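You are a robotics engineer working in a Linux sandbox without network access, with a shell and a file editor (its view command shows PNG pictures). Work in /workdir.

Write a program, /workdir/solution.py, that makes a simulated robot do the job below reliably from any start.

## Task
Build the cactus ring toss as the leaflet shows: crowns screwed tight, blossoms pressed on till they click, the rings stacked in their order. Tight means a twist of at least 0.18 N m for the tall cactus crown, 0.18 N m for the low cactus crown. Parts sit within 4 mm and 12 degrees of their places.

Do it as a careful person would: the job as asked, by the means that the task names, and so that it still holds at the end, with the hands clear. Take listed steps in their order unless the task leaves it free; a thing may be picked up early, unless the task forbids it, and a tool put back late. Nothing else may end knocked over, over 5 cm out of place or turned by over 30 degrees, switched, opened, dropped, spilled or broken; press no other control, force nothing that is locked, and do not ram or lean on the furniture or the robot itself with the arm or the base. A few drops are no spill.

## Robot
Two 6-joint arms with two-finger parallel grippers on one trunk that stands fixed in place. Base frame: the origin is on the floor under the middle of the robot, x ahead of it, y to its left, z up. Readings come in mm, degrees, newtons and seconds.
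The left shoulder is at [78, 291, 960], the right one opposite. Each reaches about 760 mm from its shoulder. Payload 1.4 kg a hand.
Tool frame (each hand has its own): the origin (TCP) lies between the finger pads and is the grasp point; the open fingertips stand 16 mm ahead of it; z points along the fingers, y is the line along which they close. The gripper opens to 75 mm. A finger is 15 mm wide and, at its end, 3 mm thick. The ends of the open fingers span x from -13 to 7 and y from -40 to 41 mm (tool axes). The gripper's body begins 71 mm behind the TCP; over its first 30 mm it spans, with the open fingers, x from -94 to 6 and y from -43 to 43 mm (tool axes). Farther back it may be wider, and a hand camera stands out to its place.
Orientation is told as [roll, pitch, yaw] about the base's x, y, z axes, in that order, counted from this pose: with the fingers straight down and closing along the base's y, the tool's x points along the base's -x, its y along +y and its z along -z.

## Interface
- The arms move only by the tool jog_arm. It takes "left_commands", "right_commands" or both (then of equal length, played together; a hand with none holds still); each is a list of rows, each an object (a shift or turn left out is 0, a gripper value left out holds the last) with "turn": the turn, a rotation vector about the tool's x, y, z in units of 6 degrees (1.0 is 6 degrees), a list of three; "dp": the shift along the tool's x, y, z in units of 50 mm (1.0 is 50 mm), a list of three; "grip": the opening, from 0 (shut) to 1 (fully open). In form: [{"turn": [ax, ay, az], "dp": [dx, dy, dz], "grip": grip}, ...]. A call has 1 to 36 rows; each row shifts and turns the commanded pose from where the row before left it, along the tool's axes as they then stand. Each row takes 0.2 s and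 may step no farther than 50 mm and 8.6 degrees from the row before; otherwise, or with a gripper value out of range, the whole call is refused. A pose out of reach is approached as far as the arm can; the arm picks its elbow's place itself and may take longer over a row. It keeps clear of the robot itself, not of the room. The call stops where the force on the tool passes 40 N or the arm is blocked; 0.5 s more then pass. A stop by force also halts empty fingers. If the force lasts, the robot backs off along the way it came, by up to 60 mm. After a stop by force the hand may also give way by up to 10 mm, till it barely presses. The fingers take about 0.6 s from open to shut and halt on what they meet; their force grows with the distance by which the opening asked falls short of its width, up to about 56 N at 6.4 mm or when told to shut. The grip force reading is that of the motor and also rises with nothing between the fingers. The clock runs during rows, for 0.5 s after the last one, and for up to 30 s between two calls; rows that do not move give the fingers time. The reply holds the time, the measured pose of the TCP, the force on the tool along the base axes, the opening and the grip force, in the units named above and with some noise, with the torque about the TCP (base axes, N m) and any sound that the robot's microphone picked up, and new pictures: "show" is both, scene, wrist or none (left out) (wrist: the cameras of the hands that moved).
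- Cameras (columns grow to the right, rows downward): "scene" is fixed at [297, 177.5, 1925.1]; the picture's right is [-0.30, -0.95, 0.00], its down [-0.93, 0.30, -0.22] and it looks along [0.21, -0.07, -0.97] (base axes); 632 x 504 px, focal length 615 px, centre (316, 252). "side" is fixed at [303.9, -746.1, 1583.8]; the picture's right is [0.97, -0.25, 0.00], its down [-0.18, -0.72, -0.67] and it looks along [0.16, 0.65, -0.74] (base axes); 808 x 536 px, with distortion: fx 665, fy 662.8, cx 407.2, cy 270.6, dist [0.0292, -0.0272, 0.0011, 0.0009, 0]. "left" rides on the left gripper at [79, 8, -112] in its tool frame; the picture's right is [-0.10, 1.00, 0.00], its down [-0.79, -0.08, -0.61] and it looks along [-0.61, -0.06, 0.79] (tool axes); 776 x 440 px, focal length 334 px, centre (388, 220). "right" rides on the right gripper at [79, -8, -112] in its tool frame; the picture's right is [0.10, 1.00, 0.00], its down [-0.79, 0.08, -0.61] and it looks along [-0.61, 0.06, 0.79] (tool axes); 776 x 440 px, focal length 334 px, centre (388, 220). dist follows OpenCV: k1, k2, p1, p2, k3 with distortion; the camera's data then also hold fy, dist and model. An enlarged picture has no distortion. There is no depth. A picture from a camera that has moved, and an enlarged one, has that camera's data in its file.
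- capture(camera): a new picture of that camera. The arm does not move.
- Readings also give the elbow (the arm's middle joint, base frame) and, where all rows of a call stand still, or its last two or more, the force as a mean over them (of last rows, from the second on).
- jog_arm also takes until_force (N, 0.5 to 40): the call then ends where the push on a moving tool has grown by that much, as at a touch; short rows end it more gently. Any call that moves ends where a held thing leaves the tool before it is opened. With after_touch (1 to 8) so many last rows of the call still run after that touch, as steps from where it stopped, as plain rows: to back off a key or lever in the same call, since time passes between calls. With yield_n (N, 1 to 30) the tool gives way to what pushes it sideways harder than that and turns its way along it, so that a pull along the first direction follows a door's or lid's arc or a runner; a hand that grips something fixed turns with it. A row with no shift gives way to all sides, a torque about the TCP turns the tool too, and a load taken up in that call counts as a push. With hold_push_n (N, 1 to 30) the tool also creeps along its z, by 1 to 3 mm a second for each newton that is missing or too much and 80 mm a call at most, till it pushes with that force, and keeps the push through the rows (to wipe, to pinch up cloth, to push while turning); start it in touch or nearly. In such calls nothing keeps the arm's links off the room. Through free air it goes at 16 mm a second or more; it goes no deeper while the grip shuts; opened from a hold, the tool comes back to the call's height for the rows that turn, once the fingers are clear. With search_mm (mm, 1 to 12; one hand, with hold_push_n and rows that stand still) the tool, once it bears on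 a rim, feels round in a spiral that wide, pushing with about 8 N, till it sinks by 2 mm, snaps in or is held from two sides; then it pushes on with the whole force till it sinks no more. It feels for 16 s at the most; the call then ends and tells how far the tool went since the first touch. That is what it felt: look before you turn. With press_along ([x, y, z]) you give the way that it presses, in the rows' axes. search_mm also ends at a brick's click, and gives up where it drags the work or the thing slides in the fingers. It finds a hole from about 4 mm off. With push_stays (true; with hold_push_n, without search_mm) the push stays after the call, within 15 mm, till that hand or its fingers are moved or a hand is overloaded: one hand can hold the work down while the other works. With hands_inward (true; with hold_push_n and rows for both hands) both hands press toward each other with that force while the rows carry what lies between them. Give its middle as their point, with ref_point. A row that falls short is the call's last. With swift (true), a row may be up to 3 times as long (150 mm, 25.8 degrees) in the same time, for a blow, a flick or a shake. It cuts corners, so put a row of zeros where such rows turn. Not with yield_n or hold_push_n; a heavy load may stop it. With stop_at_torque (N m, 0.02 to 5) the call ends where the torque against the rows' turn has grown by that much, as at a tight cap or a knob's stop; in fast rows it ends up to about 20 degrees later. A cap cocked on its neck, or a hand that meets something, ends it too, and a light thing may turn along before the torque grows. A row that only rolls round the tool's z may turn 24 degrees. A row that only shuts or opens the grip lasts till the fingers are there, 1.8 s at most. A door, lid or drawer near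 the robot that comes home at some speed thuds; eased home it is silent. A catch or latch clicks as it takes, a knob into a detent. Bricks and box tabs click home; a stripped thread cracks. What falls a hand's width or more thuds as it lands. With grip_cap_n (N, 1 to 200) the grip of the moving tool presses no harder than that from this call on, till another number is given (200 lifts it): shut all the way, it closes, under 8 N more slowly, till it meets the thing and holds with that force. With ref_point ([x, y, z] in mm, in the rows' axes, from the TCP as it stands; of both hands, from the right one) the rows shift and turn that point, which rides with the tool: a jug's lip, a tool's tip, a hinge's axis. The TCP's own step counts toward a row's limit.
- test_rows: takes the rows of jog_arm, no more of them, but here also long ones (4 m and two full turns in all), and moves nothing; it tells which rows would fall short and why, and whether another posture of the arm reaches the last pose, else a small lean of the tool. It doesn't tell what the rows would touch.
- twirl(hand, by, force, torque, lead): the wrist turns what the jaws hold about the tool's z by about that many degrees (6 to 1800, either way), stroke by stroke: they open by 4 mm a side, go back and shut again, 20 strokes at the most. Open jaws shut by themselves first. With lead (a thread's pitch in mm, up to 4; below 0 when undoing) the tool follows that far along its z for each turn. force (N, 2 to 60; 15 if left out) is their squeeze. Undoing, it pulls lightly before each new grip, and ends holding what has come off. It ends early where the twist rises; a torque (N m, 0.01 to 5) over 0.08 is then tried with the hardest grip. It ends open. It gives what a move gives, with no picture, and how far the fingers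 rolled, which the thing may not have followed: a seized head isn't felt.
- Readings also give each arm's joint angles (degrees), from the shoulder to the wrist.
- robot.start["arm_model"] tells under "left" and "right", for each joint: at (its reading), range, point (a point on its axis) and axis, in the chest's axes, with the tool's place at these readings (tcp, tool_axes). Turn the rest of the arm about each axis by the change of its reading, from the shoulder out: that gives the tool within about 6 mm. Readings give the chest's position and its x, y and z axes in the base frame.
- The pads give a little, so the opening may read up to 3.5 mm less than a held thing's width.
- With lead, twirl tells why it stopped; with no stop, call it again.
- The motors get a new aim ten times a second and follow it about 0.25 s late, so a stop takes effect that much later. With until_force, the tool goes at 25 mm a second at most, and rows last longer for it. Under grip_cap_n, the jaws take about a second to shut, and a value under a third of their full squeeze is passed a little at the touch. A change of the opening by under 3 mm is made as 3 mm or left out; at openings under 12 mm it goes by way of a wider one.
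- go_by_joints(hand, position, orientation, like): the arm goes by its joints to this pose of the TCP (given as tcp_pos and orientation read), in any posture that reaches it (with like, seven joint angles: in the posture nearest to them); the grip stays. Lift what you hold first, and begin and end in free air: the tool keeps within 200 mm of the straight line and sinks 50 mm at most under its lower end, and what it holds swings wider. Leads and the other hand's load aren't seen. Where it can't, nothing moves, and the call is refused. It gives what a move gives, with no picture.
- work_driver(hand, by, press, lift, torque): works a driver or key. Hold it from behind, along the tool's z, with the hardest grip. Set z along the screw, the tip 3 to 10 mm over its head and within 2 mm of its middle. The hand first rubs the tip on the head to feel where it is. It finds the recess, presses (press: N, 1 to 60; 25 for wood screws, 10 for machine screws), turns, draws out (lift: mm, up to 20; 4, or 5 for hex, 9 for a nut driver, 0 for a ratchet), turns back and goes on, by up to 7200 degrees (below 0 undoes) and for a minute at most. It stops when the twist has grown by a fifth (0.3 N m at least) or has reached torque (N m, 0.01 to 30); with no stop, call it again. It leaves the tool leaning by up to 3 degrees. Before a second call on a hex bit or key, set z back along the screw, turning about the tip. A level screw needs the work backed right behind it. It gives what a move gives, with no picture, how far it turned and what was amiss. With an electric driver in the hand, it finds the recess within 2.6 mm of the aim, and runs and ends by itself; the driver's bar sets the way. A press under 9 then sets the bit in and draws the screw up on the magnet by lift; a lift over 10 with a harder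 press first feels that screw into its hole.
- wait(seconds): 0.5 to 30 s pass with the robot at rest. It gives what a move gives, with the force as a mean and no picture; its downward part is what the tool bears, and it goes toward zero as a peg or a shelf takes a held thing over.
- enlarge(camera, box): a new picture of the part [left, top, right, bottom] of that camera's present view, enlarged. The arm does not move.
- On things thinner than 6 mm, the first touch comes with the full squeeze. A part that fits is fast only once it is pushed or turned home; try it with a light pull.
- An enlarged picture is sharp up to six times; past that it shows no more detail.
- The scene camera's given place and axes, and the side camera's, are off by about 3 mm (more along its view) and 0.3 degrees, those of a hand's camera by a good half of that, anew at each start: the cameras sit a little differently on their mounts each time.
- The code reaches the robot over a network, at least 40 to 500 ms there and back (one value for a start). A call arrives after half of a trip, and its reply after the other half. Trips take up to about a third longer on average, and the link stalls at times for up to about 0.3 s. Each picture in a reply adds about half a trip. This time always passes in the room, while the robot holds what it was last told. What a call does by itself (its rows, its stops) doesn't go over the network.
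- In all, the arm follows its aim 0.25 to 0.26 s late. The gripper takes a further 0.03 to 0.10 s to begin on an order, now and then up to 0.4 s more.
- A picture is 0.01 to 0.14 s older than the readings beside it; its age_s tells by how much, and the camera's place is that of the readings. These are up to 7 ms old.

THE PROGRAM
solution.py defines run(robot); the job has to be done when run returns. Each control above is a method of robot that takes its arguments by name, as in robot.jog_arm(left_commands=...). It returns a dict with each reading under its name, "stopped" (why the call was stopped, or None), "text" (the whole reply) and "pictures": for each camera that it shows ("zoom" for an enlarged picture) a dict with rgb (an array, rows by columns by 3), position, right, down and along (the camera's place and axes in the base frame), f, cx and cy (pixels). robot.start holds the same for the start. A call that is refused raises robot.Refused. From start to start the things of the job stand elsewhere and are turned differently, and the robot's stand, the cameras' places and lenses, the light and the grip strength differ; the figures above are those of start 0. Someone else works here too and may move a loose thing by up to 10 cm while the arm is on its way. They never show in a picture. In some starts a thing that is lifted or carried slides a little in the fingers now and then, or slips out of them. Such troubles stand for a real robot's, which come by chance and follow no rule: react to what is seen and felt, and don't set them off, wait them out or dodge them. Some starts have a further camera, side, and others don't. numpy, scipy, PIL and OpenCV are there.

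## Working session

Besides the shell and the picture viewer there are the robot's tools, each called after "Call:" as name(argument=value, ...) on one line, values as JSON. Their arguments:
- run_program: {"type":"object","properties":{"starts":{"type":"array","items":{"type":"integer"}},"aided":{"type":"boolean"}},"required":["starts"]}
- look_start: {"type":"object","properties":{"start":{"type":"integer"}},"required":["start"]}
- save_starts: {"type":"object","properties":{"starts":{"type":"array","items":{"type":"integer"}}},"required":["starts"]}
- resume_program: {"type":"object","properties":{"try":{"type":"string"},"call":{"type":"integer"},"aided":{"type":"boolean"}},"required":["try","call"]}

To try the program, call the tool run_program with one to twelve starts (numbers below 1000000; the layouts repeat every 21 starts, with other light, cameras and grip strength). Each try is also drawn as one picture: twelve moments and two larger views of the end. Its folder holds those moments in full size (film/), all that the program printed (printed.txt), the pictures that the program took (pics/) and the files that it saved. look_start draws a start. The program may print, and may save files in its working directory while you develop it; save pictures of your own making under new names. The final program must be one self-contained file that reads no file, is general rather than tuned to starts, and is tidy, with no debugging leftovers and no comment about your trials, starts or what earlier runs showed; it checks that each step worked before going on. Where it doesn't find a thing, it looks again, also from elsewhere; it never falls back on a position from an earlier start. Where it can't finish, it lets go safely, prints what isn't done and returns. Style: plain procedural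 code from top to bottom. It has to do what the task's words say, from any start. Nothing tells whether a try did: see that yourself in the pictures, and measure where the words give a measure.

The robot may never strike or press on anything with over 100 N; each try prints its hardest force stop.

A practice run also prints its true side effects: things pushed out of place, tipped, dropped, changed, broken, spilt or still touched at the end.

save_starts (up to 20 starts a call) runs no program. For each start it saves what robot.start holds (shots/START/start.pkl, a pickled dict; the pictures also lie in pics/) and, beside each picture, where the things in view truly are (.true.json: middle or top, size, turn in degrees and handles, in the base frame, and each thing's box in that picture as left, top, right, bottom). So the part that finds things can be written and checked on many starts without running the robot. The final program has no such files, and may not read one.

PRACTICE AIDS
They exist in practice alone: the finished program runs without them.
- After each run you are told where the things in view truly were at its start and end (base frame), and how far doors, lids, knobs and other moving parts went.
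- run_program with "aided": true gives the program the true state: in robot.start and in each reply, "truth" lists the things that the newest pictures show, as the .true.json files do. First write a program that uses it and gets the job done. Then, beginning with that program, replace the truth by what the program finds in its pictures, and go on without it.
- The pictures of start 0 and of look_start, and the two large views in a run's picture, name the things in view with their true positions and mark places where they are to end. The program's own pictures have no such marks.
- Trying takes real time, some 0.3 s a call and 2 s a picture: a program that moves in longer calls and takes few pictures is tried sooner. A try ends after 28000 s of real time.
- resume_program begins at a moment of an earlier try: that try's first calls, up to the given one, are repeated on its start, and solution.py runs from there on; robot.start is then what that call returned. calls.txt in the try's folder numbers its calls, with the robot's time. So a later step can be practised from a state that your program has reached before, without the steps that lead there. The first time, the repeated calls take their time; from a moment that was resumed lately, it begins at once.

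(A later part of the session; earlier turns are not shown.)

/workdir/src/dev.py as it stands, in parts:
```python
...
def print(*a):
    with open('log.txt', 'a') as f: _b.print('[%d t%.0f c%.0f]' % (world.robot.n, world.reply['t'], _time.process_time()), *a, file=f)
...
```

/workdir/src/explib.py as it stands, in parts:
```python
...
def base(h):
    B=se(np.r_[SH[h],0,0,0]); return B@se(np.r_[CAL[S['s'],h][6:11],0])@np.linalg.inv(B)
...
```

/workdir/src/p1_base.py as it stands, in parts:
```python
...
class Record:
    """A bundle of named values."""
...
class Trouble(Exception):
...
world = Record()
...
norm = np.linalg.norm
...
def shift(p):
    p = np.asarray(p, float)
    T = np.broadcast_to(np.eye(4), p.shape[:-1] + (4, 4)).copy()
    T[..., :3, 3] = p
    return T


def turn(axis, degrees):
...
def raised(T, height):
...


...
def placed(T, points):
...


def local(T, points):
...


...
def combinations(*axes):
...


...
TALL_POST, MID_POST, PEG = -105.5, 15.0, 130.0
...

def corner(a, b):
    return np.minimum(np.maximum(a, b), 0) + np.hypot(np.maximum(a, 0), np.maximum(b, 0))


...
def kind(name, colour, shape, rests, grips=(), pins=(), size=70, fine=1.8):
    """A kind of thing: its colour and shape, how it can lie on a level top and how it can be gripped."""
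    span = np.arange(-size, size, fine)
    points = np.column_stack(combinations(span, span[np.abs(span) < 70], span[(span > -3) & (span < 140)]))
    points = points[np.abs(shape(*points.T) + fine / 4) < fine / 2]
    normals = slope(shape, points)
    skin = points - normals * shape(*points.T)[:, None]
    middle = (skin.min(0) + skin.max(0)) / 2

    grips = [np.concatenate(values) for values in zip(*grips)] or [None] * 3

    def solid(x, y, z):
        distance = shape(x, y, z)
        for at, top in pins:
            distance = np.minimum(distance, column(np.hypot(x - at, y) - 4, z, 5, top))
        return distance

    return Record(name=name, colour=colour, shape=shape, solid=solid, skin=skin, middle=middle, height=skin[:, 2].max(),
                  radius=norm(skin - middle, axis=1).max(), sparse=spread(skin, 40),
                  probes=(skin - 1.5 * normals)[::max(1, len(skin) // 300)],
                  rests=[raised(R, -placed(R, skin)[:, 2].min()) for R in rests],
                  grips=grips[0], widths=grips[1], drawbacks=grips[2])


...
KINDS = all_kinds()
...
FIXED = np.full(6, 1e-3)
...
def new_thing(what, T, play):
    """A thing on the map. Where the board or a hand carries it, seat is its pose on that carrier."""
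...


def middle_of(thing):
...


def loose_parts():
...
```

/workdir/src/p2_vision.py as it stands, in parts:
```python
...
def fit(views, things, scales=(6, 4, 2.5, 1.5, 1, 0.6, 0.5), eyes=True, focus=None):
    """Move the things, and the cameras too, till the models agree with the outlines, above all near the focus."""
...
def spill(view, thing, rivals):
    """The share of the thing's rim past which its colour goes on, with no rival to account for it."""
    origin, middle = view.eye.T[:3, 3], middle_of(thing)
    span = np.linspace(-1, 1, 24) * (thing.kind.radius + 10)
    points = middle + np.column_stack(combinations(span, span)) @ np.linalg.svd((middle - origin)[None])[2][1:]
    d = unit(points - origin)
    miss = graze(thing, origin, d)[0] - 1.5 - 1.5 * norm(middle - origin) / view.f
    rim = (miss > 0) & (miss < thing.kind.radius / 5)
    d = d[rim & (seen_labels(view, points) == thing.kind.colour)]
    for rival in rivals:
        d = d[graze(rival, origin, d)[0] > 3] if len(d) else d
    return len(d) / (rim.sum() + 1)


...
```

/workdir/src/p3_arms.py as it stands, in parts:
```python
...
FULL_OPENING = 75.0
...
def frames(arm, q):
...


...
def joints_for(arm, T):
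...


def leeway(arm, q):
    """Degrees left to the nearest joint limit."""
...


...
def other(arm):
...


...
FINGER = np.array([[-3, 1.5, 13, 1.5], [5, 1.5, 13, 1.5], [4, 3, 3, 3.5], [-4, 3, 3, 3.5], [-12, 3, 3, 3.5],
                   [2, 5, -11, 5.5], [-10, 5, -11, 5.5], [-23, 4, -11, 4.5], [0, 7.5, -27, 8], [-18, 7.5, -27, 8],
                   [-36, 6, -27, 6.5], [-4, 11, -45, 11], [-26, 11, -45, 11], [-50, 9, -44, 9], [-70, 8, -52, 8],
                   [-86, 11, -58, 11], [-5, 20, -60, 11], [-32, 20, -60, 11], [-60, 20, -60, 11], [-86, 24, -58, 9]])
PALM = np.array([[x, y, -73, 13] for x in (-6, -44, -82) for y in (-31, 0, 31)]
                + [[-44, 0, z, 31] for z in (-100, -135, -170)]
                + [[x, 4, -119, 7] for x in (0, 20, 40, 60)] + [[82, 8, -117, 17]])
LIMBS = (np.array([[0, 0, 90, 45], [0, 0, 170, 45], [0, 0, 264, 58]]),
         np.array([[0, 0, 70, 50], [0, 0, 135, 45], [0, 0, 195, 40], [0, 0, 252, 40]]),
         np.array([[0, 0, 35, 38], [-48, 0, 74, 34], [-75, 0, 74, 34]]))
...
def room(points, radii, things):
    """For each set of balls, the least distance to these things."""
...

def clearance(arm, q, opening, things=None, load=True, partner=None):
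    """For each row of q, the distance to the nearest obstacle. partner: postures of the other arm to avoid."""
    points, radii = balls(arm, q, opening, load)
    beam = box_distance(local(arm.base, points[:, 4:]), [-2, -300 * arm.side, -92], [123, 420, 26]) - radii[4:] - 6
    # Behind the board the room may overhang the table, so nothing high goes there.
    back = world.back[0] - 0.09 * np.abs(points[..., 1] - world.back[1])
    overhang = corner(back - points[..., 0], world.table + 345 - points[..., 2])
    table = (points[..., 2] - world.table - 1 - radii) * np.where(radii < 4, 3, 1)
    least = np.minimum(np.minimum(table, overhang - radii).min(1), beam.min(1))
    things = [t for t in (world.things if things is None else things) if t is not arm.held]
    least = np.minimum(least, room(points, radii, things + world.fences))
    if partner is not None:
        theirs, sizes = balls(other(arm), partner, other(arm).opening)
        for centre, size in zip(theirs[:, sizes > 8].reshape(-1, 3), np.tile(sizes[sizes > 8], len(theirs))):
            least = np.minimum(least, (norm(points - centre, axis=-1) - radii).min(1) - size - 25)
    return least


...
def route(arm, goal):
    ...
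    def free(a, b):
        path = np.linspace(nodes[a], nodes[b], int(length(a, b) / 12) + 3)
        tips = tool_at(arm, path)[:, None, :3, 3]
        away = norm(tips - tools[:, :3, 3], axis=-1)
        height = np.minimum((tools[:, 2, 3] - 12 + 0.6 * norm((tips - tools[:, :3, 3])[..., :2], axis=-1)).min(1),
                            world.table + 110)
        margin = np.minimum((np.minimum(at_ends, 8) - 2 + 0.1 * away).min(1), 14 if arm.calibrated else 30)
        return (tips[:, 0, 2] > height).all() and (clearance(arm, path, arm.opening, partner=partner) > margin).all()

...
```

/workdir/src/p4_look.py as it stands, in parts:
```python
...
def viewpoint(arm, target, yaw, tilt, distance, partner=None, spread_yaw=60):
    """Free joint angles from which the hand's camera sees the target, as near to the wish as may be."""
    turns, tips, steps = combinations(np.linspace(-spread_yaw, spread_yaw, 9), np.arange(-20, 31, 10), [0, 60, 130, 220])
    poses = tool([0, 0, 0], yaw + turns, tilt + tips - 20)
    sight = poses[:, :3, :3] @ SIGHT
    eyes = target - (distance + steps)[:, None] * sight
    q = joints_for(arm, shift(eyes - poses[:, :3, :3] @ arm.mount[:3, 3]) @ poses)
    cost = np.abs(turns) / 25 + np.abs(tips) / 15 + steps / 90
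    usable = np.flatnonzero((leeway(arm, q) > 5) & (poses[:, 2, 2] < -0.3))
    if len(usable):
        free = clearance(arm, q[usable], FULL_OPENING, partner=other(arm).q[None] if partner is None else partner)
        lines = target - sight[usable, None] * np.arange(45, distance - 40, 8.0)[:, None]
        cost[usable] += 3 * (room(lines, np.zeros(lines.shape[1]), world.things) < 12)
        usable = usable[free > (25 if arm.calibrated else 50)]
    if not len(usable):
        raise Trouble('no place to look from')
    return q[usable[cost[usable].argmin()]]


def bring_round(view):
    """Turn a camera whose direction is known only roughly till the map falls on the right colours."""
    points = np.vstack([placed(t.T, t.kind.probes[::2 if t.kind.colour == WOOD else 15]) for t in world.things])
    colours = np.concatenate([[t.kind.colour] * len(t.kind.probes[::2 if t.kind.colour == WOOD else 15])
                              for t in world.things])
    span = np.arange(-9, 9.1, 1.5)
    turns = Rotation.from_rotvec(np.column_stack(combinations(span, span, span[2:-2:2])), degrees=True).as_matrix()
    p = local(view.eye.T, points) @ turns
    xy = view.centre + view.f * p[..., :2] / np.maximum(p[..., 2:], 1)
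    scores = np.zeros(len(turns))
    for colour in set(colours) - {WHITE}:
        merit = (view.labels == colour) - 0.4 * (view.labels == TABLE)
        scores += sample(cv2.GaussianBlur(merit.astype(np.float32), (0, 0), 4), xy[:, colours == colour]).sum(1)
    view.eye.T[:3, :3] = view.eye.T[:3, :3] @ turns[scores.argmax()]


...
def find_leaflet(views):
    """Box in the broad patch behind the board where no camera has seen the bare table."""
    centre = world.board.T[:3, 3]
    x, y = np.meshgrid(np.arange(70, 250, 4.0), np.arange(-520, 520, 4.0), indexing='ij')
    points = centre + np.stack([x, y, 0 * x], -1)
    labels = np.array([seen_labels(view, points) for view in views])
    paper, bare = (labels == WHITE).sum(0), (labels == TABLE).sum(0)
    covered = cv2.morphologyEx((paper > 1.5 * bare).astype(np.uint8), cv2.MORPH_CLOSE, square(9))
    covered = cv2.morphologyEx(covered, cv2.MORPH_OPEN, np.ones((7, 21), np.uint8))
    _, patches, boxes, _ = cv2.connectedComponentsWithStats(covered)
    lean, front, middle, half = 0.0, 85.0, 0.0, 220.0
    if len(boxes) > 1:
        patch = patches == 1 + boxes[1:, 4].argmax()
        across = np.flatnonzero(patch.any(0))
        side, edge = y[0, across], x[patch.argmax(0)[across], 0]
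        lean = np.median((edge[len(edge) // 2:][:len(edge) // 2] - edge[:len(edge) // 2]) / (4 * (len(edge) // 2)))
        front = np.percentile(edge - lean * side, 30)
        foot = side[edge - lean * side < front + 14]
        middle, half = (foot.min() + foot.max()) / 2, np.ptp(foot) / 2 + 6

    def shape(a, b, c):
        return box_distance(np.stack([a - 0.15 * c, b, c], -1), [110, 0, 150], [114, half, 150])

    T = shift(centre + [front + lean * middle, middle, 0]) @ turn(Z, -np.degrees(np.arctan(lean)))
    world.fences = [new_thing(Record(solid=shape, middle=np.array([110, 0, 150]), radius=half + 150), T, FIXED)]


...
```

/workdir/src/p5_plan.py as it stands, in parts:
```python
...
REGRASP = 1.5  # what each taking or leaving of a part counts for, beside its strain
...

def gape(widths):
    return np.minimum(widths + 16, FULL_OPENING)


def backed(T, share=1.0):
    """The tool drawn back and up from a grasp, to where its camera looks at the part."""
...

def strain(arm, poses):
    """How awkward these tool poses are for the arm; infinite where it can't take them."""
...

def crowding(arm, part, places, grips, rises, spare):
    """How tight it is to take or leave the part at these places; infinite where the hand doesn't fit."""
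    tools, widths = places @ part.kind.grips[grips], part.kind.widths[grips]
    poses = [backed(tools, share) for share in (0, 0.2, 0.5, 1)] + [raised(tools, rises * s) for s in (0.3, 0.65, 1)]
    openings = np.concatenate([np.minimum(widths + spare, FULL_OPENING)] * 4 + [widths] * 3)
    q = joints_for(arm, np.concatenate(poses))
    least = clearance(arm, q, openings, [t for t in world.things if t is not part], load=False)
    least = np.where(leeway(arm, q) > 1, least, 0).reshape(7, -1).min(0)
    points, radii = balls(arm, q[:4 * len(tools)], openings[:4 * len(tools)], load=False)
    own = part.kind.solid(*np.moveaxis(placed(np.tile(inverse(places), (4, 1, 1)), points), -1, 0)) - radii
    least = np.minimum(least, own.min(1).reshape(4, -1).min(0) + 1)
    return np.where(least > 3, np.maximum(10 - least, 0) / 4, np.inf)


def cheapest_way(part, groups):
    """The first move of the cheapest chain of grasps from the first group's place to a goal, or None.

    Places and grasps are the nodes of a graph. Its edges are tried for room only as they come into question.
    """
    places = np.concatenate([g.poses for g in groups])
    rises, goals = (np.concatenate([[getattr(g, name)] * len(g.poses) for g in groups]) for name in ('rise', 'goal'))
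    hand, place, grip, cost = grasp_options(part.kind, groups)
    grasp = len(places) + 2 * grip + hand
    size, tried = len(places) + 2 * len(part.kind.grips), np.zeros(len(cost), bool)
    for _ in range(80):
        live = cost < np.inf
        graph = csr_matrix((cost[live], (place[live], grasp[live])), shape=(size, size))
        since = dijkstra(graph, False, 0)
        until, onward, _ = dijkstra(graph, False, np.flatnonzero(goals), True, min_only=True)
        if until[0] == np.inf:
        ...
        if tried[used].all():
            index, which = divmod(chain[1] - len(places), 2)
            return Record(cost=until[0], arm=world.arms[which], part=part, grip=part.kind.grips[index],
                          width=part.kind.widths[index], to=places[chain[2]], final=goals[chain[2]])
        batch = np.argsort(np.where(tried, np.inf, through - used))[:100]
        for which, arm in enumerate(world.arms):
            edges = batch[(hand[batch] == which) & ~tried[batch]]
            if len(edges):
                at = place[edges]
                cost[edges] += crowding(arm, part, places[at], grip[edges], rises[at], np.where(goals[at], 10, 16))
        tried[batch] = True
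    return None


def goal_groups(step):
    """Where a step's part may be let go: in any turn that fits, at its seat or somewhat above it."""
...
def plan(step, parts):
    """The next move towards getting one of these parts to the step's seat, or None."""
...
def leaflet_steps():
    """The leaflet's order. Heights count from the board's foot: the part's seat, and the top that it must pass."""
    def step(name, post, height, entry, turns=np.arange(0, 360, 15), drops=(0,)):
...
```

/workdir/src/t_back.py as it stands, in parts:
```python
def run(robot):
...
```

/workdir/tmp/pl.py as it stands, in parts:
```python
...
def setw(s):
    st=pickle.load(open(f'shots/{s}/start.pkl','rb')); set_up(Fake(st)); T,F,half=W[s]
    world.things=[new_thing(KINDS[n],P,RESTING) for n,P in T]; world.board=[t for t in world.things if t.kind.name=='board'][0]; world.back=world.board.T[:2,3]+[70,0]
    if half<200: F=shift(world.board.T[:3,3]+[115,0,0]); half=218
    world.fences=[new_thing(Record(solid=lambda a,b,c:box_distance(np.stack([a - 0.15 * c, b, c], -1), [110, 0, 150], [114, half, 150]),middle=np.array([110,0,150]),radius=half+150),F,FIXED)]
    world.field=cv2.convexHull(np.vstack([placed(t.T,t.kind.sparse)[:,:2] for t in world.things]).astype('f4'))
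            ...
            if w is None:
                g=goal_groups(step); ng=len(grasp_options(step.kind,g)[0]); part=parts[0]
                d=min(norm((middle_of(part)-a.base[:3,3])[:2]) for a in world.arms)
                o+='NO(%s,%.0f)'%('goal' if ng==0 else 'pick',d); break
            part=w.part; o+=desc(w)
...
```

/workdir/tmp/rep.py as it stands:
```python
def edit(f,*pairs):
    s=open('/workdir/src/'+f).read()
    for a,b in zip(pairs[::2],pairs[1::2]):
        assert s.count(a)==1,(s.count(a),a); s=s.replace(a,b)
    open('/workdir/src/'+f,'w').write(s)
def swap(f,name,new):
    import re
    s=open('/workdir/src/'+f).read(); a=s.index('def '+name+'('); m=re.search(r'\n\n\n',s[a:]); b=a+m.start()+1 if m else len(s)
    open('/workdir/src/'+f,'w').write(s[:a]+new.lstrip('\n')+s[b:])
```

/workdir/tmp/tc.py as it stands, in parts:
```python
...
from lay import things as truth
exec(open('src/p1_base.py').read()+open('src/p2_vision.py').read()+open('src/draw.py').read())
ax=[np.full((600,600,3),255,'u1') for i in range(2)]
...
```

```bash
cd /workdir; tail -3 tmp/o1.txt | cut -c1-200; tail -3 tmp/o2.txt | cut -c1-200; ls src; ps aux | grep python | head
```

```text
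7 521 l48/5v12 l36/4 |A l36/5 NO(pick,218) l48/5 NO(pick,580) |C r90/6 l15>l60/5 |B l30/6 l30/6 | r30/4 r0/5 r48/6 r0/5 r24/5 52s
8 678 l54/6v12 l42>r48/5 |A l54/6 NO(pick,477) r54/7 NO(pick,647) |C r78/6 l84/6 |B NO(pick,493) r48/6 | r54/4 NO(pick,709) r48/6 r48/6 r48/6 28s
9 607 l54/5 r48/5 |A l2>l90/8 NO(pick,689) l48/6 l90/7 |C r78/5 l60/5 |B l48/6 r48/6 | r48/4 r36/6v9 r48/6 r30/6 r24/5 78s
13 566 r54/5 l30/5 |A l8>r90/9v45 NO(pick,507) r48/5 NO(pick,665) |C l78/5 r90/7 |B l30/6 l48/6 | r54/4 r48/6v9 r48/6 r36/6 r36/6 86s
14 489 l54/5 l42/5 |A NO(pick,224) l90/8 l24/5 NO(pick,238) |C r78/5 r66/5 |B r30/6 r30/5 | NO(pick,650) r0/5 r12/5 r0/5 r36/6 88s
15 555 r54/5 NO(pick,684) |A l2>r90/7 l8>l90/8 r48/5 l90/8 |C r66/6 r48/7 |B l48/6 l30/6 | r54/5 r36/6v9 r0/6 r30/6 r30/5 88s
dev.py
devlib.py
draw.py
explib.py
p1_base.py
p2_vision.py
p3_arms.py
p4_look.py
p5_plan.py
replay.py
t_back.py
t_cal.py
agent     4438  0.0  0.0   4320  2676 ?        S    14:33   0:00 grep python
```

```bash
cd /workdir; cat > tmp/e.py <<'E'
exec(open('tmp/rep.py').read())
swap('p3_arms.py','balls','''
def hand_balls(tools, opening, side):
    """Centres (one set for each tool pose) and radii of balls that fill a hand."""
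    finger = FINGER[:, :3] + np.outer(np.broadcast_to(opening, len(tools)) / 2, [0, 1, 0])[:, None]
    groups = finger, finger * [1, -1, 1], PALM[:, :3] * [1, side, 1]
    return np.concatenate([placed(tools, g) for g in groups], axis=1), np.r_[FINGER[:, 3], FINGER[:, 3], PALM[:, 3]]


def balls(arm, q, opening, load=True):
    """Centres (one set for each row of q) and radii of balls that fill the arm and what it holds."""
    chain = frames(arm, q)
    groups = [(placed(frame, limb[:, :3]), limb[:, 3]) for frame, limb in zip(chain, LIMBS)]
    groups.append(hand_balls(chain[3], opening, arm.side))
    if arm.held and load:
        groups.append((placed(chain[3] @ arm.grasp, arm.held.kind.sparse), np.full(40, 2)))
    return np.concatenate([g[0] for g in groups], axis=1), np.concatenate([g[1] for g in groups])


def headroom(points, radii):
    """For each set of balls, the room over the table. The fingertips may come very near to it."""
    return ((points[..., 2] - world.table - 1 - radii) * np.where(radii < 4, 3, 1)).min(-1)
''')
edit('p3_arms.py','''    table = (points[..., 2] - world.table - 1 - radii) * np.where(radii < 4, 3, 1)
    least = np.minimum(np.minimum(table, overhang - radii).min(1), beam.min(1))
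''','''    least = np.minimum(np.minimum((overhang - radii).min(1), beam.min(1)), headroom(points, radii))
''')
swap('p5_plan.py','grasp_options','''
def passage(tools, widths, rises, goals):
    """Tool poses and openings on the way to and from grasps: four with the fingers apart, three with the part."""
    poses = [backed(tools, share) for share in (0, 0.2, 0.5, 1)] + [raised(tools, rises * s) for s in (0.3, 0.65, 1)]
    return np.concatenate(poses), np.concatenate([gape(widths, goals)] * 4 + [widths] * 3)


def fitting_grips(part, group):
    """The grips that the part itself and the table allow at a group's places, and how tight each is."""
    what, place = part.kind, group.poses[0]
    tools = place @ what.grips
    grips = np.flatnonzero(tools[:, 2, 2] < (0.05 if group.goal else -0.3))
    grips = grips[headroom(*hand_balls(tools[grips], gape(what.widths[grips], group.goal), 0)) > 3]
    if not len(grips):
        return grips, np.zeros(0)
    points, radii = hand_balls(*passage(tools[grips], what.widths[grips], group.rise, group.goal), 0)
    own = what.solid(*local(place, points[:4 * len(grips)]).T).T - radii
    least = own.min(1).reshape(4, -1).min(0) + 1.5
    if len(group.poses) == 1:
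        others = [t for t in world.things + world.fences if t is not part]
        least = np.where(room(points, radii, others).reshape(7, -1).min(0) > 3, least, 0)
    return grips[least > 3], np.maximum(5 - least[least > 3], 0) / 2


def grasp_options(part, groups):
    """Every arm, place and grip that the joints allow, and how awkward each is."""
    options, first = [], 0
    for group in groups:
        grips, costs = fitting_grips(part, group)
        tools = group.poses[:, None] @ part.kind.grips[grips]
        costs = costs + REGRASP + group.cost + part.kind.drawbacks[grips] / 2
        costs += (0.5 if group.goal else 5) * tools[0, :, 2, 1] ** 2 + np.maximum(tools[0, :, 2, 2] + 0.6, 0) * 2
        for hand, arm in enumerate(world.arms):
            total = costs + strain(arm, tools)
            place, grip = np.nonzero(total < np.inf)
            options.append((np.full(len(place), hand), first + place, grips[grip], total[place, grip]))
        first += len(group.poses)
    return [np.concatenate(values) for values in zip(*options)]
''')
swap('p5_plan.py','crowding','''
def crowding(arm, part, poses, openings):
    """How tight each passage is for the arm; infinite where it doesn't fit."""
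    q = joints_for(arm, poses)
    least = clearance(arm, q, openings, [t for t in world.things if t is not part], load=False)
    least = np.where(leeway(arm, q) > 1, least, 0).reshape(7, -1).min(0)
    return np.where(least > 3, np.maximum(10 - least, 0) / 4, np.inf)
''')
edit('p5_plan.py','''def gape(widths):
    return np.minimum(widths + 16, FULL_OPENING)
''','''def gape(widths, goals=False):
    """How far the fingers stand apart beside a part: less so at its goal, where room is short."""
    return np.minimum(widths + np.where(goals, 10, 16), FULL_OPENING)
''','grasp_options(part.kind, groups)','grasp_options(part, groups)',
'''                at = place[edges]
                cost[edges] += crowding(arm, part, places[at], grip[edges], rises[at], np.where(goals[at], 10, 16))
''','''                at, by = place[edges], grip[edges]
                way = passage(places[at] @ part.kind.grips[by], part.kind.widths[by], rises[at], goals[at])
                cost[edges] += crowding(arm, part, *way)
''')
E
python tmp/e.py; python - <<'E'
s=open('/workdir/tmp/pl.py').read()
s=s.replace("g=goal_groups(step); ng=len(grasp_options(step.kind,g)[0]); part=parts[0]","part=parts[0]; ng=len(grasp_options(part,goal_groups(step))[0]); npk=len(grasp_options(part,[Record(poses=part.T[None],rise=50,cost=0,goal=False)])[0])")
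s=s.replace("o+='NO(%s,%.0f)'%('goal' if ng==0 else 'pick',d)","o+='NO(g%d,p%d,%.0f)'%(ng,npk,d)")
open('/workdir/tmp/pl.py','w').write(s)
E
(timeout 500 python tmp/pl.py 0 1 2 3 4 5 6 7 8 9 > tmp/o1.txt 2>&1 & timeout 500 python tmp/pl.py 10 11 12 13 14 15 16 17 18 19 > tmp/o2.txt 2>&1; wait); cat tmp/o1.txt tmp/o2.txt | cut -c1-250
```

```text
0 676 r54/5 l48/4 |A NO(g523,p0,755) l8>l90/8 r48/5v12 NO(g347,p0,734) |C l66/5 r90/6 |B NO(g1800,p225,365) r0>l48/6 | l48/3 r48>l48/5v9 r30>l48/5v9 l48/5v9 r0>l48/5v9 227s
1 555 r54/5 r42/4 |A l19>l36/4 l8>l90/8 l36/4 NO(g990,p0,641) |C l60/4 l60/4 |B l30/5 l30/5 | r36/3 r48/5v9 r36/5v9 r36/5v9 r30/5 173s
10 533 r54/5 r12>l42/4 |A l6>l36/4 l90/8 r48/5 NO(g1243,p2,562) |C l66/6 r18>l66/4 |B l30/5 r30/5 | l48/4 r0/5v9 r36/5v9 r0/5 r30/5 203s
11 532 l54/5 l42/4 |A l4>r90/8 l2>r90/9 l30/5 NO(g1358,p0,730) |C l60/4 r24>l66/4 |B l30/5 r36/6 | r42/3 r42/5v9 r36/5v9 r30/5v9 l36/5v9 179s
```

```bash
cd /workdir; cat > tmp/pp.py <<'E'
__name__='x'; exec(open('tmp/pl.py').read())
import cProfile,pstats
setw(1); steps=leaflet_steps()
def go():
    for k in (0,2,6):
        t0=time.time(); step=steps[k]; w=plan(step,[t for t in loose_parts() if t.kind is step.kind]); print(k,w and w.cost,time.time()-t0)
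cProfile.run('go()','/tmp/prof'); pstats.Stats('/tmp/prof').sort_stats('tottime').print_stats(10)
E
python tmp/pp.py | cut -c1-150 | grep -v '^$'; nproc; uptime
```

```text
0 4.709500532425309 2.6455495357513428
2 8.569553181400169 79.88162350654602
6 3.677397079676459 0.439943790435791
Sun Dec 27 14:43:56 2026    /tmp/prof
         119339 function calls (119291 primitive calls) in 82.968 seconds
   Ordered by: internal time
   List reduced from 260 to 10 due to restriction <10>
   ncalls  tottime  percall  cumtime  percall filename:lineno(function)
       62   22.636    0.365   70.077    1.130 <string>:803(room)
     3926   19.791    0.005   19.791    0.005 {method 'reduce' of 'numpy.ufunc' objects}
     1506    9.646    0.006    9.646    0.006 <string>:115(corner)
      884    6.064    0.007    6.064    0.007 <string>:76(local)
       94    4.160    0.044    9.662    0.103 <string>:798(box_distance)
     1481    2.765    0.002    2.791    0.002 <string>:72(placed)
       65    2.509    0.039    9.884    0.152 <string>:148(board_shape)
      958    2.355    0.002    9.957    0.010 <string>:119(column)
      131    2.046    0.016    4.810    0.037 <string>:776(hand_balls)
      790    2.033    0.003   19.219    0.024 <string>:197(solid)
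2
 14:43:56 up  3:04,  0 users,  load average: 1.45, 1.85, 1.63
```

```bash
cd /workdir; cat > tmp/e.py <<'E'
exec(open('tmp/rep.py').read())
swap('p3_arms.py','room','''
def room(points, radii, things, enough=30.0):
    """For each set of balls, the least distance to these things, as far as it is less than enough."""
    flat, sizes = points.reshape(-1, 3), np.tile(radii, len(points))
    x, y, z = flat.T.copy()
    least = np.full(len(flat), enough)
    for thing in things:
        middle, half = middle_of(thing), np.abs(thing.T[:3, :3]) @ thing.kind.half + enough
        near = np.flatnonzero(np.abs(y - middle[1]) - sizes < half[1])
        near = near[np.maximum(np.abs(x[near] - middle[0]) - half[0], z[near] - middle[2] - half[2]) < sizes[near]]
        if len(near):
            distance = thing.kind.solid(*local(thing.T, flat[near]).T.copy()) - sizes[near]
            least[near] = np.minimum(least[near], distance)
    return least.reshape(len(points), -1).min(1)
''')
swap('p3_arms.py','box_distance','''
def box_distance(x, y, z, half):
    return corner(corner(np.abs(x) - half[0], np.abs(y) - half[1]), np.abs(z) - half[2])
''')
edit('p3_arms.py','''    beam = box_distance(local(arm.base, points[:, 4:]), [-2, -300 * arm.side, -92], [123, 420, 26]) - radii[4:] - 6
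''','''    beam = local(arm.base @ shift([-2, -300 * arm.side, -92]), points[:, 4:])
    beam = box_distance(*np.moveaxis(beam, -1, 0), [123, 420, 26]) - radii[4:] - 6
''','''def clearance(arm, q, opening, things=None, load=True, partner=None):''','''def clearance(arm, q, opening, things=None, load=True, partner=None, enough=30.0):''',
'room(points, radii, things + world.fences))','room(points, radii, things + world.fences, enough))',
'14 if arm.calibrated else 30)','14 if arm.calibrated else 28)')
edit('p1_base.py','''    return np.minimum(np.maximum(a, b), 0) + np.hypot(np.maximum(a, 0), np.maximum(b, 0))
''','''    return np.minimum(np.maximum(a, b), 0) + span(np.maximum(a, 0), np.maximum(b, 0))
''','''def corner(a, b):''','''def span(a, b):
    return np.sqrt(a * a + b * b)


def corner(a, b):''','middle=middle, height=skin[:, 2].max(),\n','middle=middle, height=skin[:, 2].max(),\n                  half=skin.max(0) - middle + [0, 0, 15 * bool(pins)],\n',
'''    span = np.arange(-size, size, fine)
    points = np.column_stack(combinations(span, span[np.abs(span) < 70], span[(span > -3) & (span < 140)]))
''','''    grid = np.arange(-size, size, fine)
    points = np.column_stack(combinations(grid, grid[np.abs(grid) < 70], grid[(grid > -3) & (grid < 140)]))
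''')
s=open('src/p1_base.py').read().replace('np.hypot(','span('); open('src/p1_base.py','w').write(s)
edit('p2_vision.py','''    span = np.linspace(-1, 1, 24) * (thing.kind.radius + 10)
    points = middle + np.column_stack(combinations(span, span))''','''    grid = np.linspace(-1, 1, 24) * (thing.kind.radius + 10)
    points = middle + np.column_stack(combinations(grid, grid))''')
edit('p4_look.py','''    span = np.arange(-9, 9.1, 1.5)
    turns = Rotation.from_rotvec(np.column_stack(combinations(span, span, span[2:-2:2]))''','''    grid = np.arange(-9, 9.1, 1.5)
    turns = Rotation.from_rotvec(np.column_stack(combinations(grid, grid, grid[2:-2:2]))''',
'box_distance(np.stack([a - 0.15 * c, b, c], -1), [110, 0, 150], [114, half, 150])','box_distance(a - 0.15 * c - 110, b, c - 150, [114, half, 150])',
'''    world.fences = [new_thing(Record(solid=shape, middle=np.array([110, 0, 150]), radius=half + 150), T, FIXED)]
''','''    box = Record(solid=shape, middle=np.array([130, 0, 150]), half=np.array([140, half, 150]))
    world.fences = [new_thing(box, T, FIXED)]
''',
'''partner=other(arm).q[None] if partner is None else partner)''','''enough=60.0,
                         partner=other(arm).q[None] if partner is None else partner)''')
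edit('p5_plan.py','room(points, radii, others).reshape','room(points, radii, others, 4.0).reshape','if t is not part], load=False)','if t is not part], load=False, enough=10.0)',
'''    own = what.solid(*local(place, points[:4 * len(grips)]).T).T - radii
    least = own.min(1).reshape(4, -1).min(0) + 1.5
''','''    least = room(points[:4 * len(grips)], radii, [new_thing(what, place, FIXED)], 4.0).reshape(4, -1).min(0) + 1.5
''')
s=open('tmp/pl.py').read()
s=s.replace("box_distance(np.stack([a - 0.15 * c, b, c], -1), [110, 0, 150], [114, half, 150]),middle=np.array([110,0,150]),radius=half+150","box_distance(a-.15*c-110,b,c-150,[114, half, 150]),middle=np.array([130,0,150]),half=np.array([140,half,150])")
open('tmp/pl.py','w').write(s)
E
python tmp/e.py; python tmp/pp.py | cut -c1-150 | grep -v '^$'
```

```text
0 4.709500532425309 1.0447237491607666
2 8.569553181400169 25.70395302772522
6 3.677397079676459 0.21454620361328125
Sun Dec 27 14:44:47 2026    /tmp/prof
         118263 function calls (118215 primitive calls) in 26.964 seconds
   Ordered by: internal time
   List reduced from 266 to 10 due to restriction <10>
   ncalls  tottime  percall  cumtime  percall filename:lineno(function)
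      113   11.970    0.106   19.855    0.176 <string>:807(room)
     1532    2.871    0.002    2.890    0.002 <string>:72(placed)
      131    2.056    0.016    4.930    0.038 <string>:781(hand_balls)
     1634    1.547    0.001    1.547    0.001 <string>:115(span)
     1089    1.464    0.001    2.567    0.002 <string>:119(corner)
     2019    1.374    0.001    1.374    0.001 {method 'copy' of 'numpy.ndarray' objects}
     1221    0.742    0.001    0.742    0.001 {method 'nonzero' of 'numpy.ndarray' objects}
      432    0.678    0.002    0.678    0.002 <string>:76(local)
      635    0.504    0.001    2.563    0.004 <string>:123(column)
       64    0.492    0.008    2.728    0.043 <string>:152(board_shape)
```

```bash
cd /workdir; cat > src/p5_plan.py <<'E'
# ---------------------------------------------------------------- planning grasps

REGRASP = 1.5  # what each taking or leaving of a part counts for, beside its strain
HOVER = 18  # height over a post's top at which a part arrives


def gape(widths, goals=False):
    """How far the fingers stand apart beside a part: less so at its goal, where room is short."""
    return np.minimum(widths + np.where(goals, 10, 16), FULL_OPENING)


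def backed(T, share=1.0):
    """The tool drawn back and up from a grasp, to where its camera looks at the part."""
    return raised(T @ shift([0, 0, -30 * share]), 35 * share)


def passage(tools, widths, rises, goals):
    """Tool poses and openings on the way to and from grasps: four with the fingers apart, three with the part."""
    poses = [backed(tools, share) for share in (0, 0.2, 0.5, 1)] + [raised(tools, rises * s) for s in (0.3, 0.65, 1)]
    return np.concatenate(poses), np.concatenate([gape(widths, goals)] * 4 + [widths] * 3)


def strain(arm, poses):
    """How awkward these tool poses are for the arm; infinite where it can't take them."""
    q = joints_for(arm, poses)
    margin = leeway(arm, q)
    return np.where(margin > 1, 5 / np.maximum(margin, 1) + (q[..., 4] / 70) ** 2 + (q[..., 5] / 130) ** 2, np.inf)


def options_at(what, places, others=(), rise=50, cost=0, goal=False):
    """Every arm and grip that could hold this kind of part at these places, which differ by level moves only."""
    tools = places[0] @ what.grips
    grips = np.flatnonzero(tools[:, 2, 2] < (0.05 if goal else -0.3))
    outmost = placed(tools[grips], np.array([[82, 0, -117], [5, 0, 13]]))[..., 2] - [17, 1.5]
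    grips = grips[outmost.min(1) > world.table + 2]
    costs = np.array([[strain(arm, place @ what.grips[grips]) for place in places] for arm in world.arms])
    costs += REGRASP + cost + what.drawbacks[grips] / 2 + 2 * np.maximum(tools[grips, 2, 2] + 0.6, 0)
    costs += (0.5 if goal else 5) * tools[grips, 2, 1] ** 2
    reached = np.flatnonzero((costs < np.inf).any((0, 1)))
    for batch in np.array_split(reached, len(reached) // 60 + 1) if len(reached) else []:
        points, radii = hand_balls(*passage(tools[grips[batch]], what.widths[grips[batch]], rise, goal), 0)
        own = room(points[:4 * len(batch)], radii, [new_thing(what, places[0], FIXED)], 4.0).reshape(4, -1).min(0)
        free = np.minimum(room(points, radii, others, 4.0), headroom(points, radii)).reshape(7, -1).min(0)
        costs[..., batch] += np.where((own > 1.5) & (free > 3), (4 - own) / 2, np.inf)
    hand, place, grip = np.nonzero(costs < np.inf)
    return Record(places=places, rises=np.full(len(places), rise), goals=np.full(len(places), goal),
                  hand=hand, place=place, grip=grips[grip], cost=costs[hand, place, grip])


def crowding(arm, part, poses, openings):
    """How tight each passage is for the whole arm; infinite where it doesn't fit."""
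    q = joints_for(arm, poses)
    least = clearance(arm, q, openings, [t for t in world.things if t is not part], load=False, enough=10.0)
    least = np.where(leeway(arm, q) > 1, least, 0).reshape(7, -1).min(0)
    return np.where(least > 3, np.maximum(10 - least, 0) / 4, np.inf)


def cheapest_way(part, groups):
    """The first move of the cheapest chain of grasps from the first group's place to a goal, or None.

    Places and grasps are the nodes of a graph. Its edges are tried for room only as they come into question.
    """
    places, rises, goals, hand, grip, cost = (np.concatenate([getattr(g, name) for g in groups])
                                              for name in ('places', 'rises', 'goals', 'hand', 'grip', 'cost'))
    firsts = np.cumsum([0] + [len(g.places) for g in groups])
    place = np.concatenate([g.place + first for g, first in zip(groups, firsts)])
    grasp = len(places) + 2 * grip + hand
    size, tried = len(places) + 2 * len(part.kind.grips), np.zeros(len(cost), bool)
    for _ in range(150):
        live = cost < np.inf
        graph = csr_matrix((cost[live], (place[live], grasp[live])), shape=(size, size))
        since = dijkstra(graph, False, 0)
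        until, onward, _ = dijkstra(graph, False, np.flatnonzero(goals), True, min_only=True)
        if until[0] == np.inf:
            return None
        chain = [0]
        while onward[chain[-1]] >= 0:
            chain.append(onward[chain[-1]])
        used = np.isin(place, chain) & np.isin(grasp, chain)
        if tried[used].all():
            index, which = divmod(chain[1] - len(places), 2)
            return Record(cost=until[0], arm=world.arms[which], part=part, grip=part.kind.grips[index],
                          width=part.kind.widths[index], to=places[chain[2]], final=goals[chain[2]])
        through = cost + np.minimum(since[place] + until[grasp], since[grasp] + until[place])
        ends = (place == 0) | goals[place]
        batch = np.argsort(np.where(tried, np.inf, through - 9 * used - ends))[:80]
        for which, arm in enumerate(world.arms):
            edges = batch[(hand[batch] == which) & ~tried[batch]]
            if len(edges):
                at, by = place[edges], grip[edges]
                way = passage(places[at] @ part.kind.grips[by], part.kind.widths[by], rises[at], goals[at])
                cost[edges] += crowding(arm, part, *way)
        tried[batch] = True
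    return None


def free_spots(what):
    """A few places on the table, among the things, with room to set such a part down."""
    x, y = combinations(np.arange(200, 800, 20.0), np.arange(-500, 500, 20.0))
    points = np.column_stack([x, y, np.full(len(x), world.table + 8)])
    points = points[[cv2.pointPolygonTest(world.field, (a, b), True) > 10 for a, b in points[:, :2]]]
    space = room(points[:, None], np.array([what.radius]), world.things + world.fences, 50.0)
    reach = np.array([norm((points - arm.base[:3, 3])[:, :2], axis=1) for arm in world.arms])
    worth = space - 0.2 * np.abs(reach.min(0) - 440) - 0.1 * np.maximum(reach.max(0) - 600, 0)
    spots = []
    for point in points[space > 5][np.argsort(-worth[space > 5])]:
        if len(spots) < 6 and all(norm(point - spot) > 80 for spot in spots):
            spots.append(point)
    return np.array(spots).reshape(-1, 3) - [0, 0, 8]


def stages(what):
    """Where such a part can be set down for a new grasp: one group of options for each way it can lie."""
    spots, groups = free_spots(what), []
    spot, yaw = combinations(np.arange(len(spots)), np.arange(0, 360, 24))
    for rest in what.rests[:3] if len(spots) else []:
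        centred = shift(-placed(rest, what.middle[None])[0] * [1, 1, 0]) @ rest
        groups.append(options_at(what, shift(spots[spot]) @ turn(Z, yaw) @ centred))
    return groups


def goal_options(step):
    """Where a step's part may be let go: in any turn that fits, at its seat or somewhat above it."""
    seats = world.board.T @ shift([step.post, 0, step.height]) @ turn(Z, step.turns)
    near = [t for t in world.things if t is world.board or t.carrier] if len(seats) == 1 else []
    return [options_at(step.kind, raised(seats, drop), near, step.entry + HOVER - step.height - drop, drop / 20, True)
            for drop in step.drops]


def start_options(part):
    return options_at(part.kind, part.T[None], [t for t in world.things + world.fences if t is not part])


def plan(step, parts):
    """The next move towards getting one of these parts to the step's seat, or None."""
    def best(groups):
        ways = [cheapest_way(part, [start] + groups) for part, start in starts if len(start.cost)]
        return min((way for way in ways if way), key=lambda way: way.cost, default=None)

    starts, goals = [(part, start_options(part)) for part in parts], goal_options(step)
    direct = best(goals)
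    return direct if direct and direct.cost < 8 else best(goals + stages(step.kind)) or direct


def leaflet_steps():
    """The leaflet's order. Heights count from the board's foot: the part's seat, and the top that it must pass."""
    def step(name, post, height, entry, turns=np.arange(0, 360, 15), drops=(0,)):
        return Record(kind=KINDS[name], post=post, height=height, entry=entry, turns=np.array(turns), drops=drops)

    quarters = [0, 90, 180, 270]
    return [step('long trunk', TALL_POST, 24, 150, quarters, (1, 12, 25, 45)),
            step('long trunk', MID_POST, 24, 102, quarters, (1, 12, 25)),
            step('cactus arm', TALL_POST, 64, 150, [180], (1, 15, 35)),
            step('cactus arm', MID_POST, 64, 102, [0], (1,)),
            step('short trunk', TALL_POST, 90, 150, quarters, (1, 12, 25)),
            step('cactus arm', TALL_POST, 112, 150, [0], (1,)),
            step('tall crown', TALL_POST, 138, 150, drops=(3.5,)),
            step('low crown', MID_POST, 90, 102, drops=(3.5,)),
            step('pink blossom', TALL_POST, 196, 203),
            step('yellow blossom', MID_POST, 124, 131),
            step('barrel', PEG, 24, 45)] + [
        step(name + ' ring', PEG, 24 + 11 * i, 88, drops=(2, 9, 18))
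        for i, name in enumerate(('red', 'orange', 'white', 'blue'))]


E
python - <<'E'
s=open('/workdir/tmp/pl.py').read()
a=s.index("part=parts[0]; ng="); b=s.index("\n",a)
s=s[:a]+"part=parts[0]; ng=sum(len(g.cost) for g in goal_options(step)); npk=len(start_options(part).cost)"+s[b:]
open('/workdir/tmp/pl.py','w').write(s)
E
python tmp/pp.py | cut -c1-150 | grep -v '^$' | head -12;(timeout 500 python tmp/pl.py 0 1 2 3 4 5 6 7 8 9 > tmp/o1.txt 2>&1 & timeout 500 python tmp/pl.py 10 11 12 13 14 15 16 17 18 19 > tmp/o2.txt 2>&1; wait); cat tmp/o1.txt tmp/o2.txt | cut -c1-250
```

```text
0 4.709500532425309 0.9543285369873047
2 8.569553181400169 3.5270817279815674
6 3.677397079676459 0.382366418838501
Sun Dec 27 14:45:27 2026    /tmp/prof
         280762 function calls (280714 primitive calls) in 4.864 seconds
   Ordered by: internal time
   List reduced from 272 to 10 due to restriction <10>
   ncalls  tottime  percall  cumtime  percall filename:lineno(function)
      590    0.610    0.001    1.039    0.002 <string>:703(angles)
      587    0.524    0.001    1.212    0.002 <string>:807(room)
     2726    0.404    0.000    0.424    0.000 <string>:72(placed)
       17    0.291    0.017    3.790    0.223 <string>:1250(options_at)
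0 676 r54/5 l48/4 |A NO(g392,p0,755) l8>r90/7 r48/5v12 NO(g173,p0,734) |C l66/5 r90/6 |B NO(g1800,p225,365) r0>l48/6 | l48/3 r48>l48/5v9 r30>l48/5v9 l48/5v9 r0>l48/5v9 20s
1 555 r54/5 r42/4 |A l19>l36/4 l8>l90/8 l36/4 NO(g495,p0,641) |C l60/4 l60/4 |B l30/5 l30/5 | r36/3 r48/5v9 r36/5v9 r36/5v9 r30/5 17s
2 609 r54/5 r42/4 |A l36/4 NO(g288,p0,639) l42/5 NO(g307,p11,486) |C l48/3 r6>l66/4 |B l42/6 r48/5 | r48/3 r48/5v9 r48/5v9 r48/5v9 r30/5 13s
3 613 l48/5v12 l36/4 |A l90/9v15 NO(g321,p0,606) l36/4 NO(g277,p0,665) |C r66/4 l72/4 |B l48/6 l48/6 | r42/3 r48/5v9 r30/5v9 r30/5 r30/5 12s
4 685 l54/5 l48/4 |A l8>l90/9v35 l90/8 l48/5 NO(g135,p0,726) |C l90/6 r24>l60/4 |B l48/6 l48/6 | r54/3 r48/5v9 r48/5v9 r48/5v9 r48/6v9 10s
5 605 l54/5 r42/4 |A l42/7v15 NO(g312,p0,725) r48/4 NO(g302,p14,457) |C r18>l60/4 r66/5 |B l48/6 r30/6 | r48/3 r42/5v9 r48/5v9 r48/5v9 r30/5v9 16s
6 582 l48/5v12 r42/4 |A l6>l36/4 NO(g410,p16,302) l36/4 NO(g419,p0,731) |C l72/4 r24>l60/4 |B l48/5 l30/5 | r48/3 r48/5v9 r36/5v9 r30/5v9 r30/5 23s
7 521 l48/5v12 l36/4 |A l36/4 l31>r90/8 l48/5 NO(g752,p16,218) |C l54/5 l15>l60/4 |B l30/6 l30/5 | r36/3 r36/5v9 r48/5v9 r0/5 r30/5 26s
8 678 l54/6v12 l48>r42/4 |A l54/4 NO(g142,p17,477) r54/6 NO(g171,p0,647) |C r66/5 l84/6 |B NO(g1776,p197,493) r48/6 | r48/3 NO(g2784,p0,709) r48/5v9 r48/5v9 r48/5v9 13s
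9 607 l54/5 r42/4 |A l8>l90/9v15 NO(g357,p0,689) l48/6 l90/7 |C r72/5 l60/4 |B l48/5 r48/6 | r48/3 r48/5v9 r48/5v9 r30/5 r30/5 16s
10 533 r54/5 r12>l42/4 |A l6>l36/4 l90/8 r48/5 NO(g624,p2,562) |C l66/6 l12>l60/4 |B l30/5 r30/5 | l48/4 r0/5v9 r36/5v9 r0/5 r30/5 21s
11 532 l54/5 l42/4 |A l4>r90/8 l2>r90/9 l30/5 NO(g682,p0,730) |C l60/4 l24>l60/4 |B l30/5 r36/6 | r42/3 r42/5v9 r36/5v9 r30/5v9 l36/5v9 22s
12 513 l54/5 r42/4 |A l47>l36/4 l22>r90/8 l30/5 NO(g778,p0,667) |C l60/4 r60/4 |B l30/5 l30/5 | r36/3 r48/5v9 r12/5 r6/5 r36/5v9 20s
13 566 r54/5 l30/4 |A l8>r90/9v35 NO(g451,p0,507) r48/4 NO(g446,p0,665) |C l78/4 r90/8 |B l30/5 l48/5 | r48/3 r48/5v9 r48/5v9 r36/5v9 r36/5v9 18s
14 489 l54/5 r36/4 |A l2>r90/10v35 l90/8 l24/5v12 r15>l90/8 |C r72/4 r60/4 |B r30/5 r30/5 | NO(g13248,p0,650) r0/5v9 r12/5 r0/4 r36/5v9 33s
15 555 r54/5 NO(g1556,p0,684) |A l8>r90/8 l8>l90/8 l36/5 l90/8 |C r66/5 r54/6 |B l48/5 l30/5 | r54/3 r48/5v9 r0/5 r36/5v9 r30/5 20s
16 467 l48/5v12 l12/4 |A l2>r90/10v35 NO(g953,p22,218) l30/5 NO(g896,p0,658) |C r60/4 l30>l60/4 |B l30/5 l30/5 | l6/4 r36/5v9 r36/5v9 r30/5v9 l6/5 28s
17 579 r54/5 r42/4 |A l90/8 l30>r90/9 r42/5 NO(g391,p0,683) |C r66/4 r60/4 |B l48/5 r30/5 | r42/3 r48/5v9 r48/5v9 r0/4 r30/5v9 20s
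18 564 l54/5 r42/4 |A NO(g1531,p0,623) l2>l90/8 l36/5 l30>l90/8 |C r66/4 l48/4 |B l30/5 l30/5 | r42/3 r48/5v9 r36/5v9 r36/5v9 r30/5 22s
19 615 l54/5 NO(g992,p0,714) |A l48>l42/5 NO(g305,p14,488) r48/5 NO(g280,p16,288) |C r60/5 r12>l60/4 |B l48/6 r30/6 | r36/3 NO(g7344,p0,728) r36/5v9 r48/5v9 r30/5v9 19s
```

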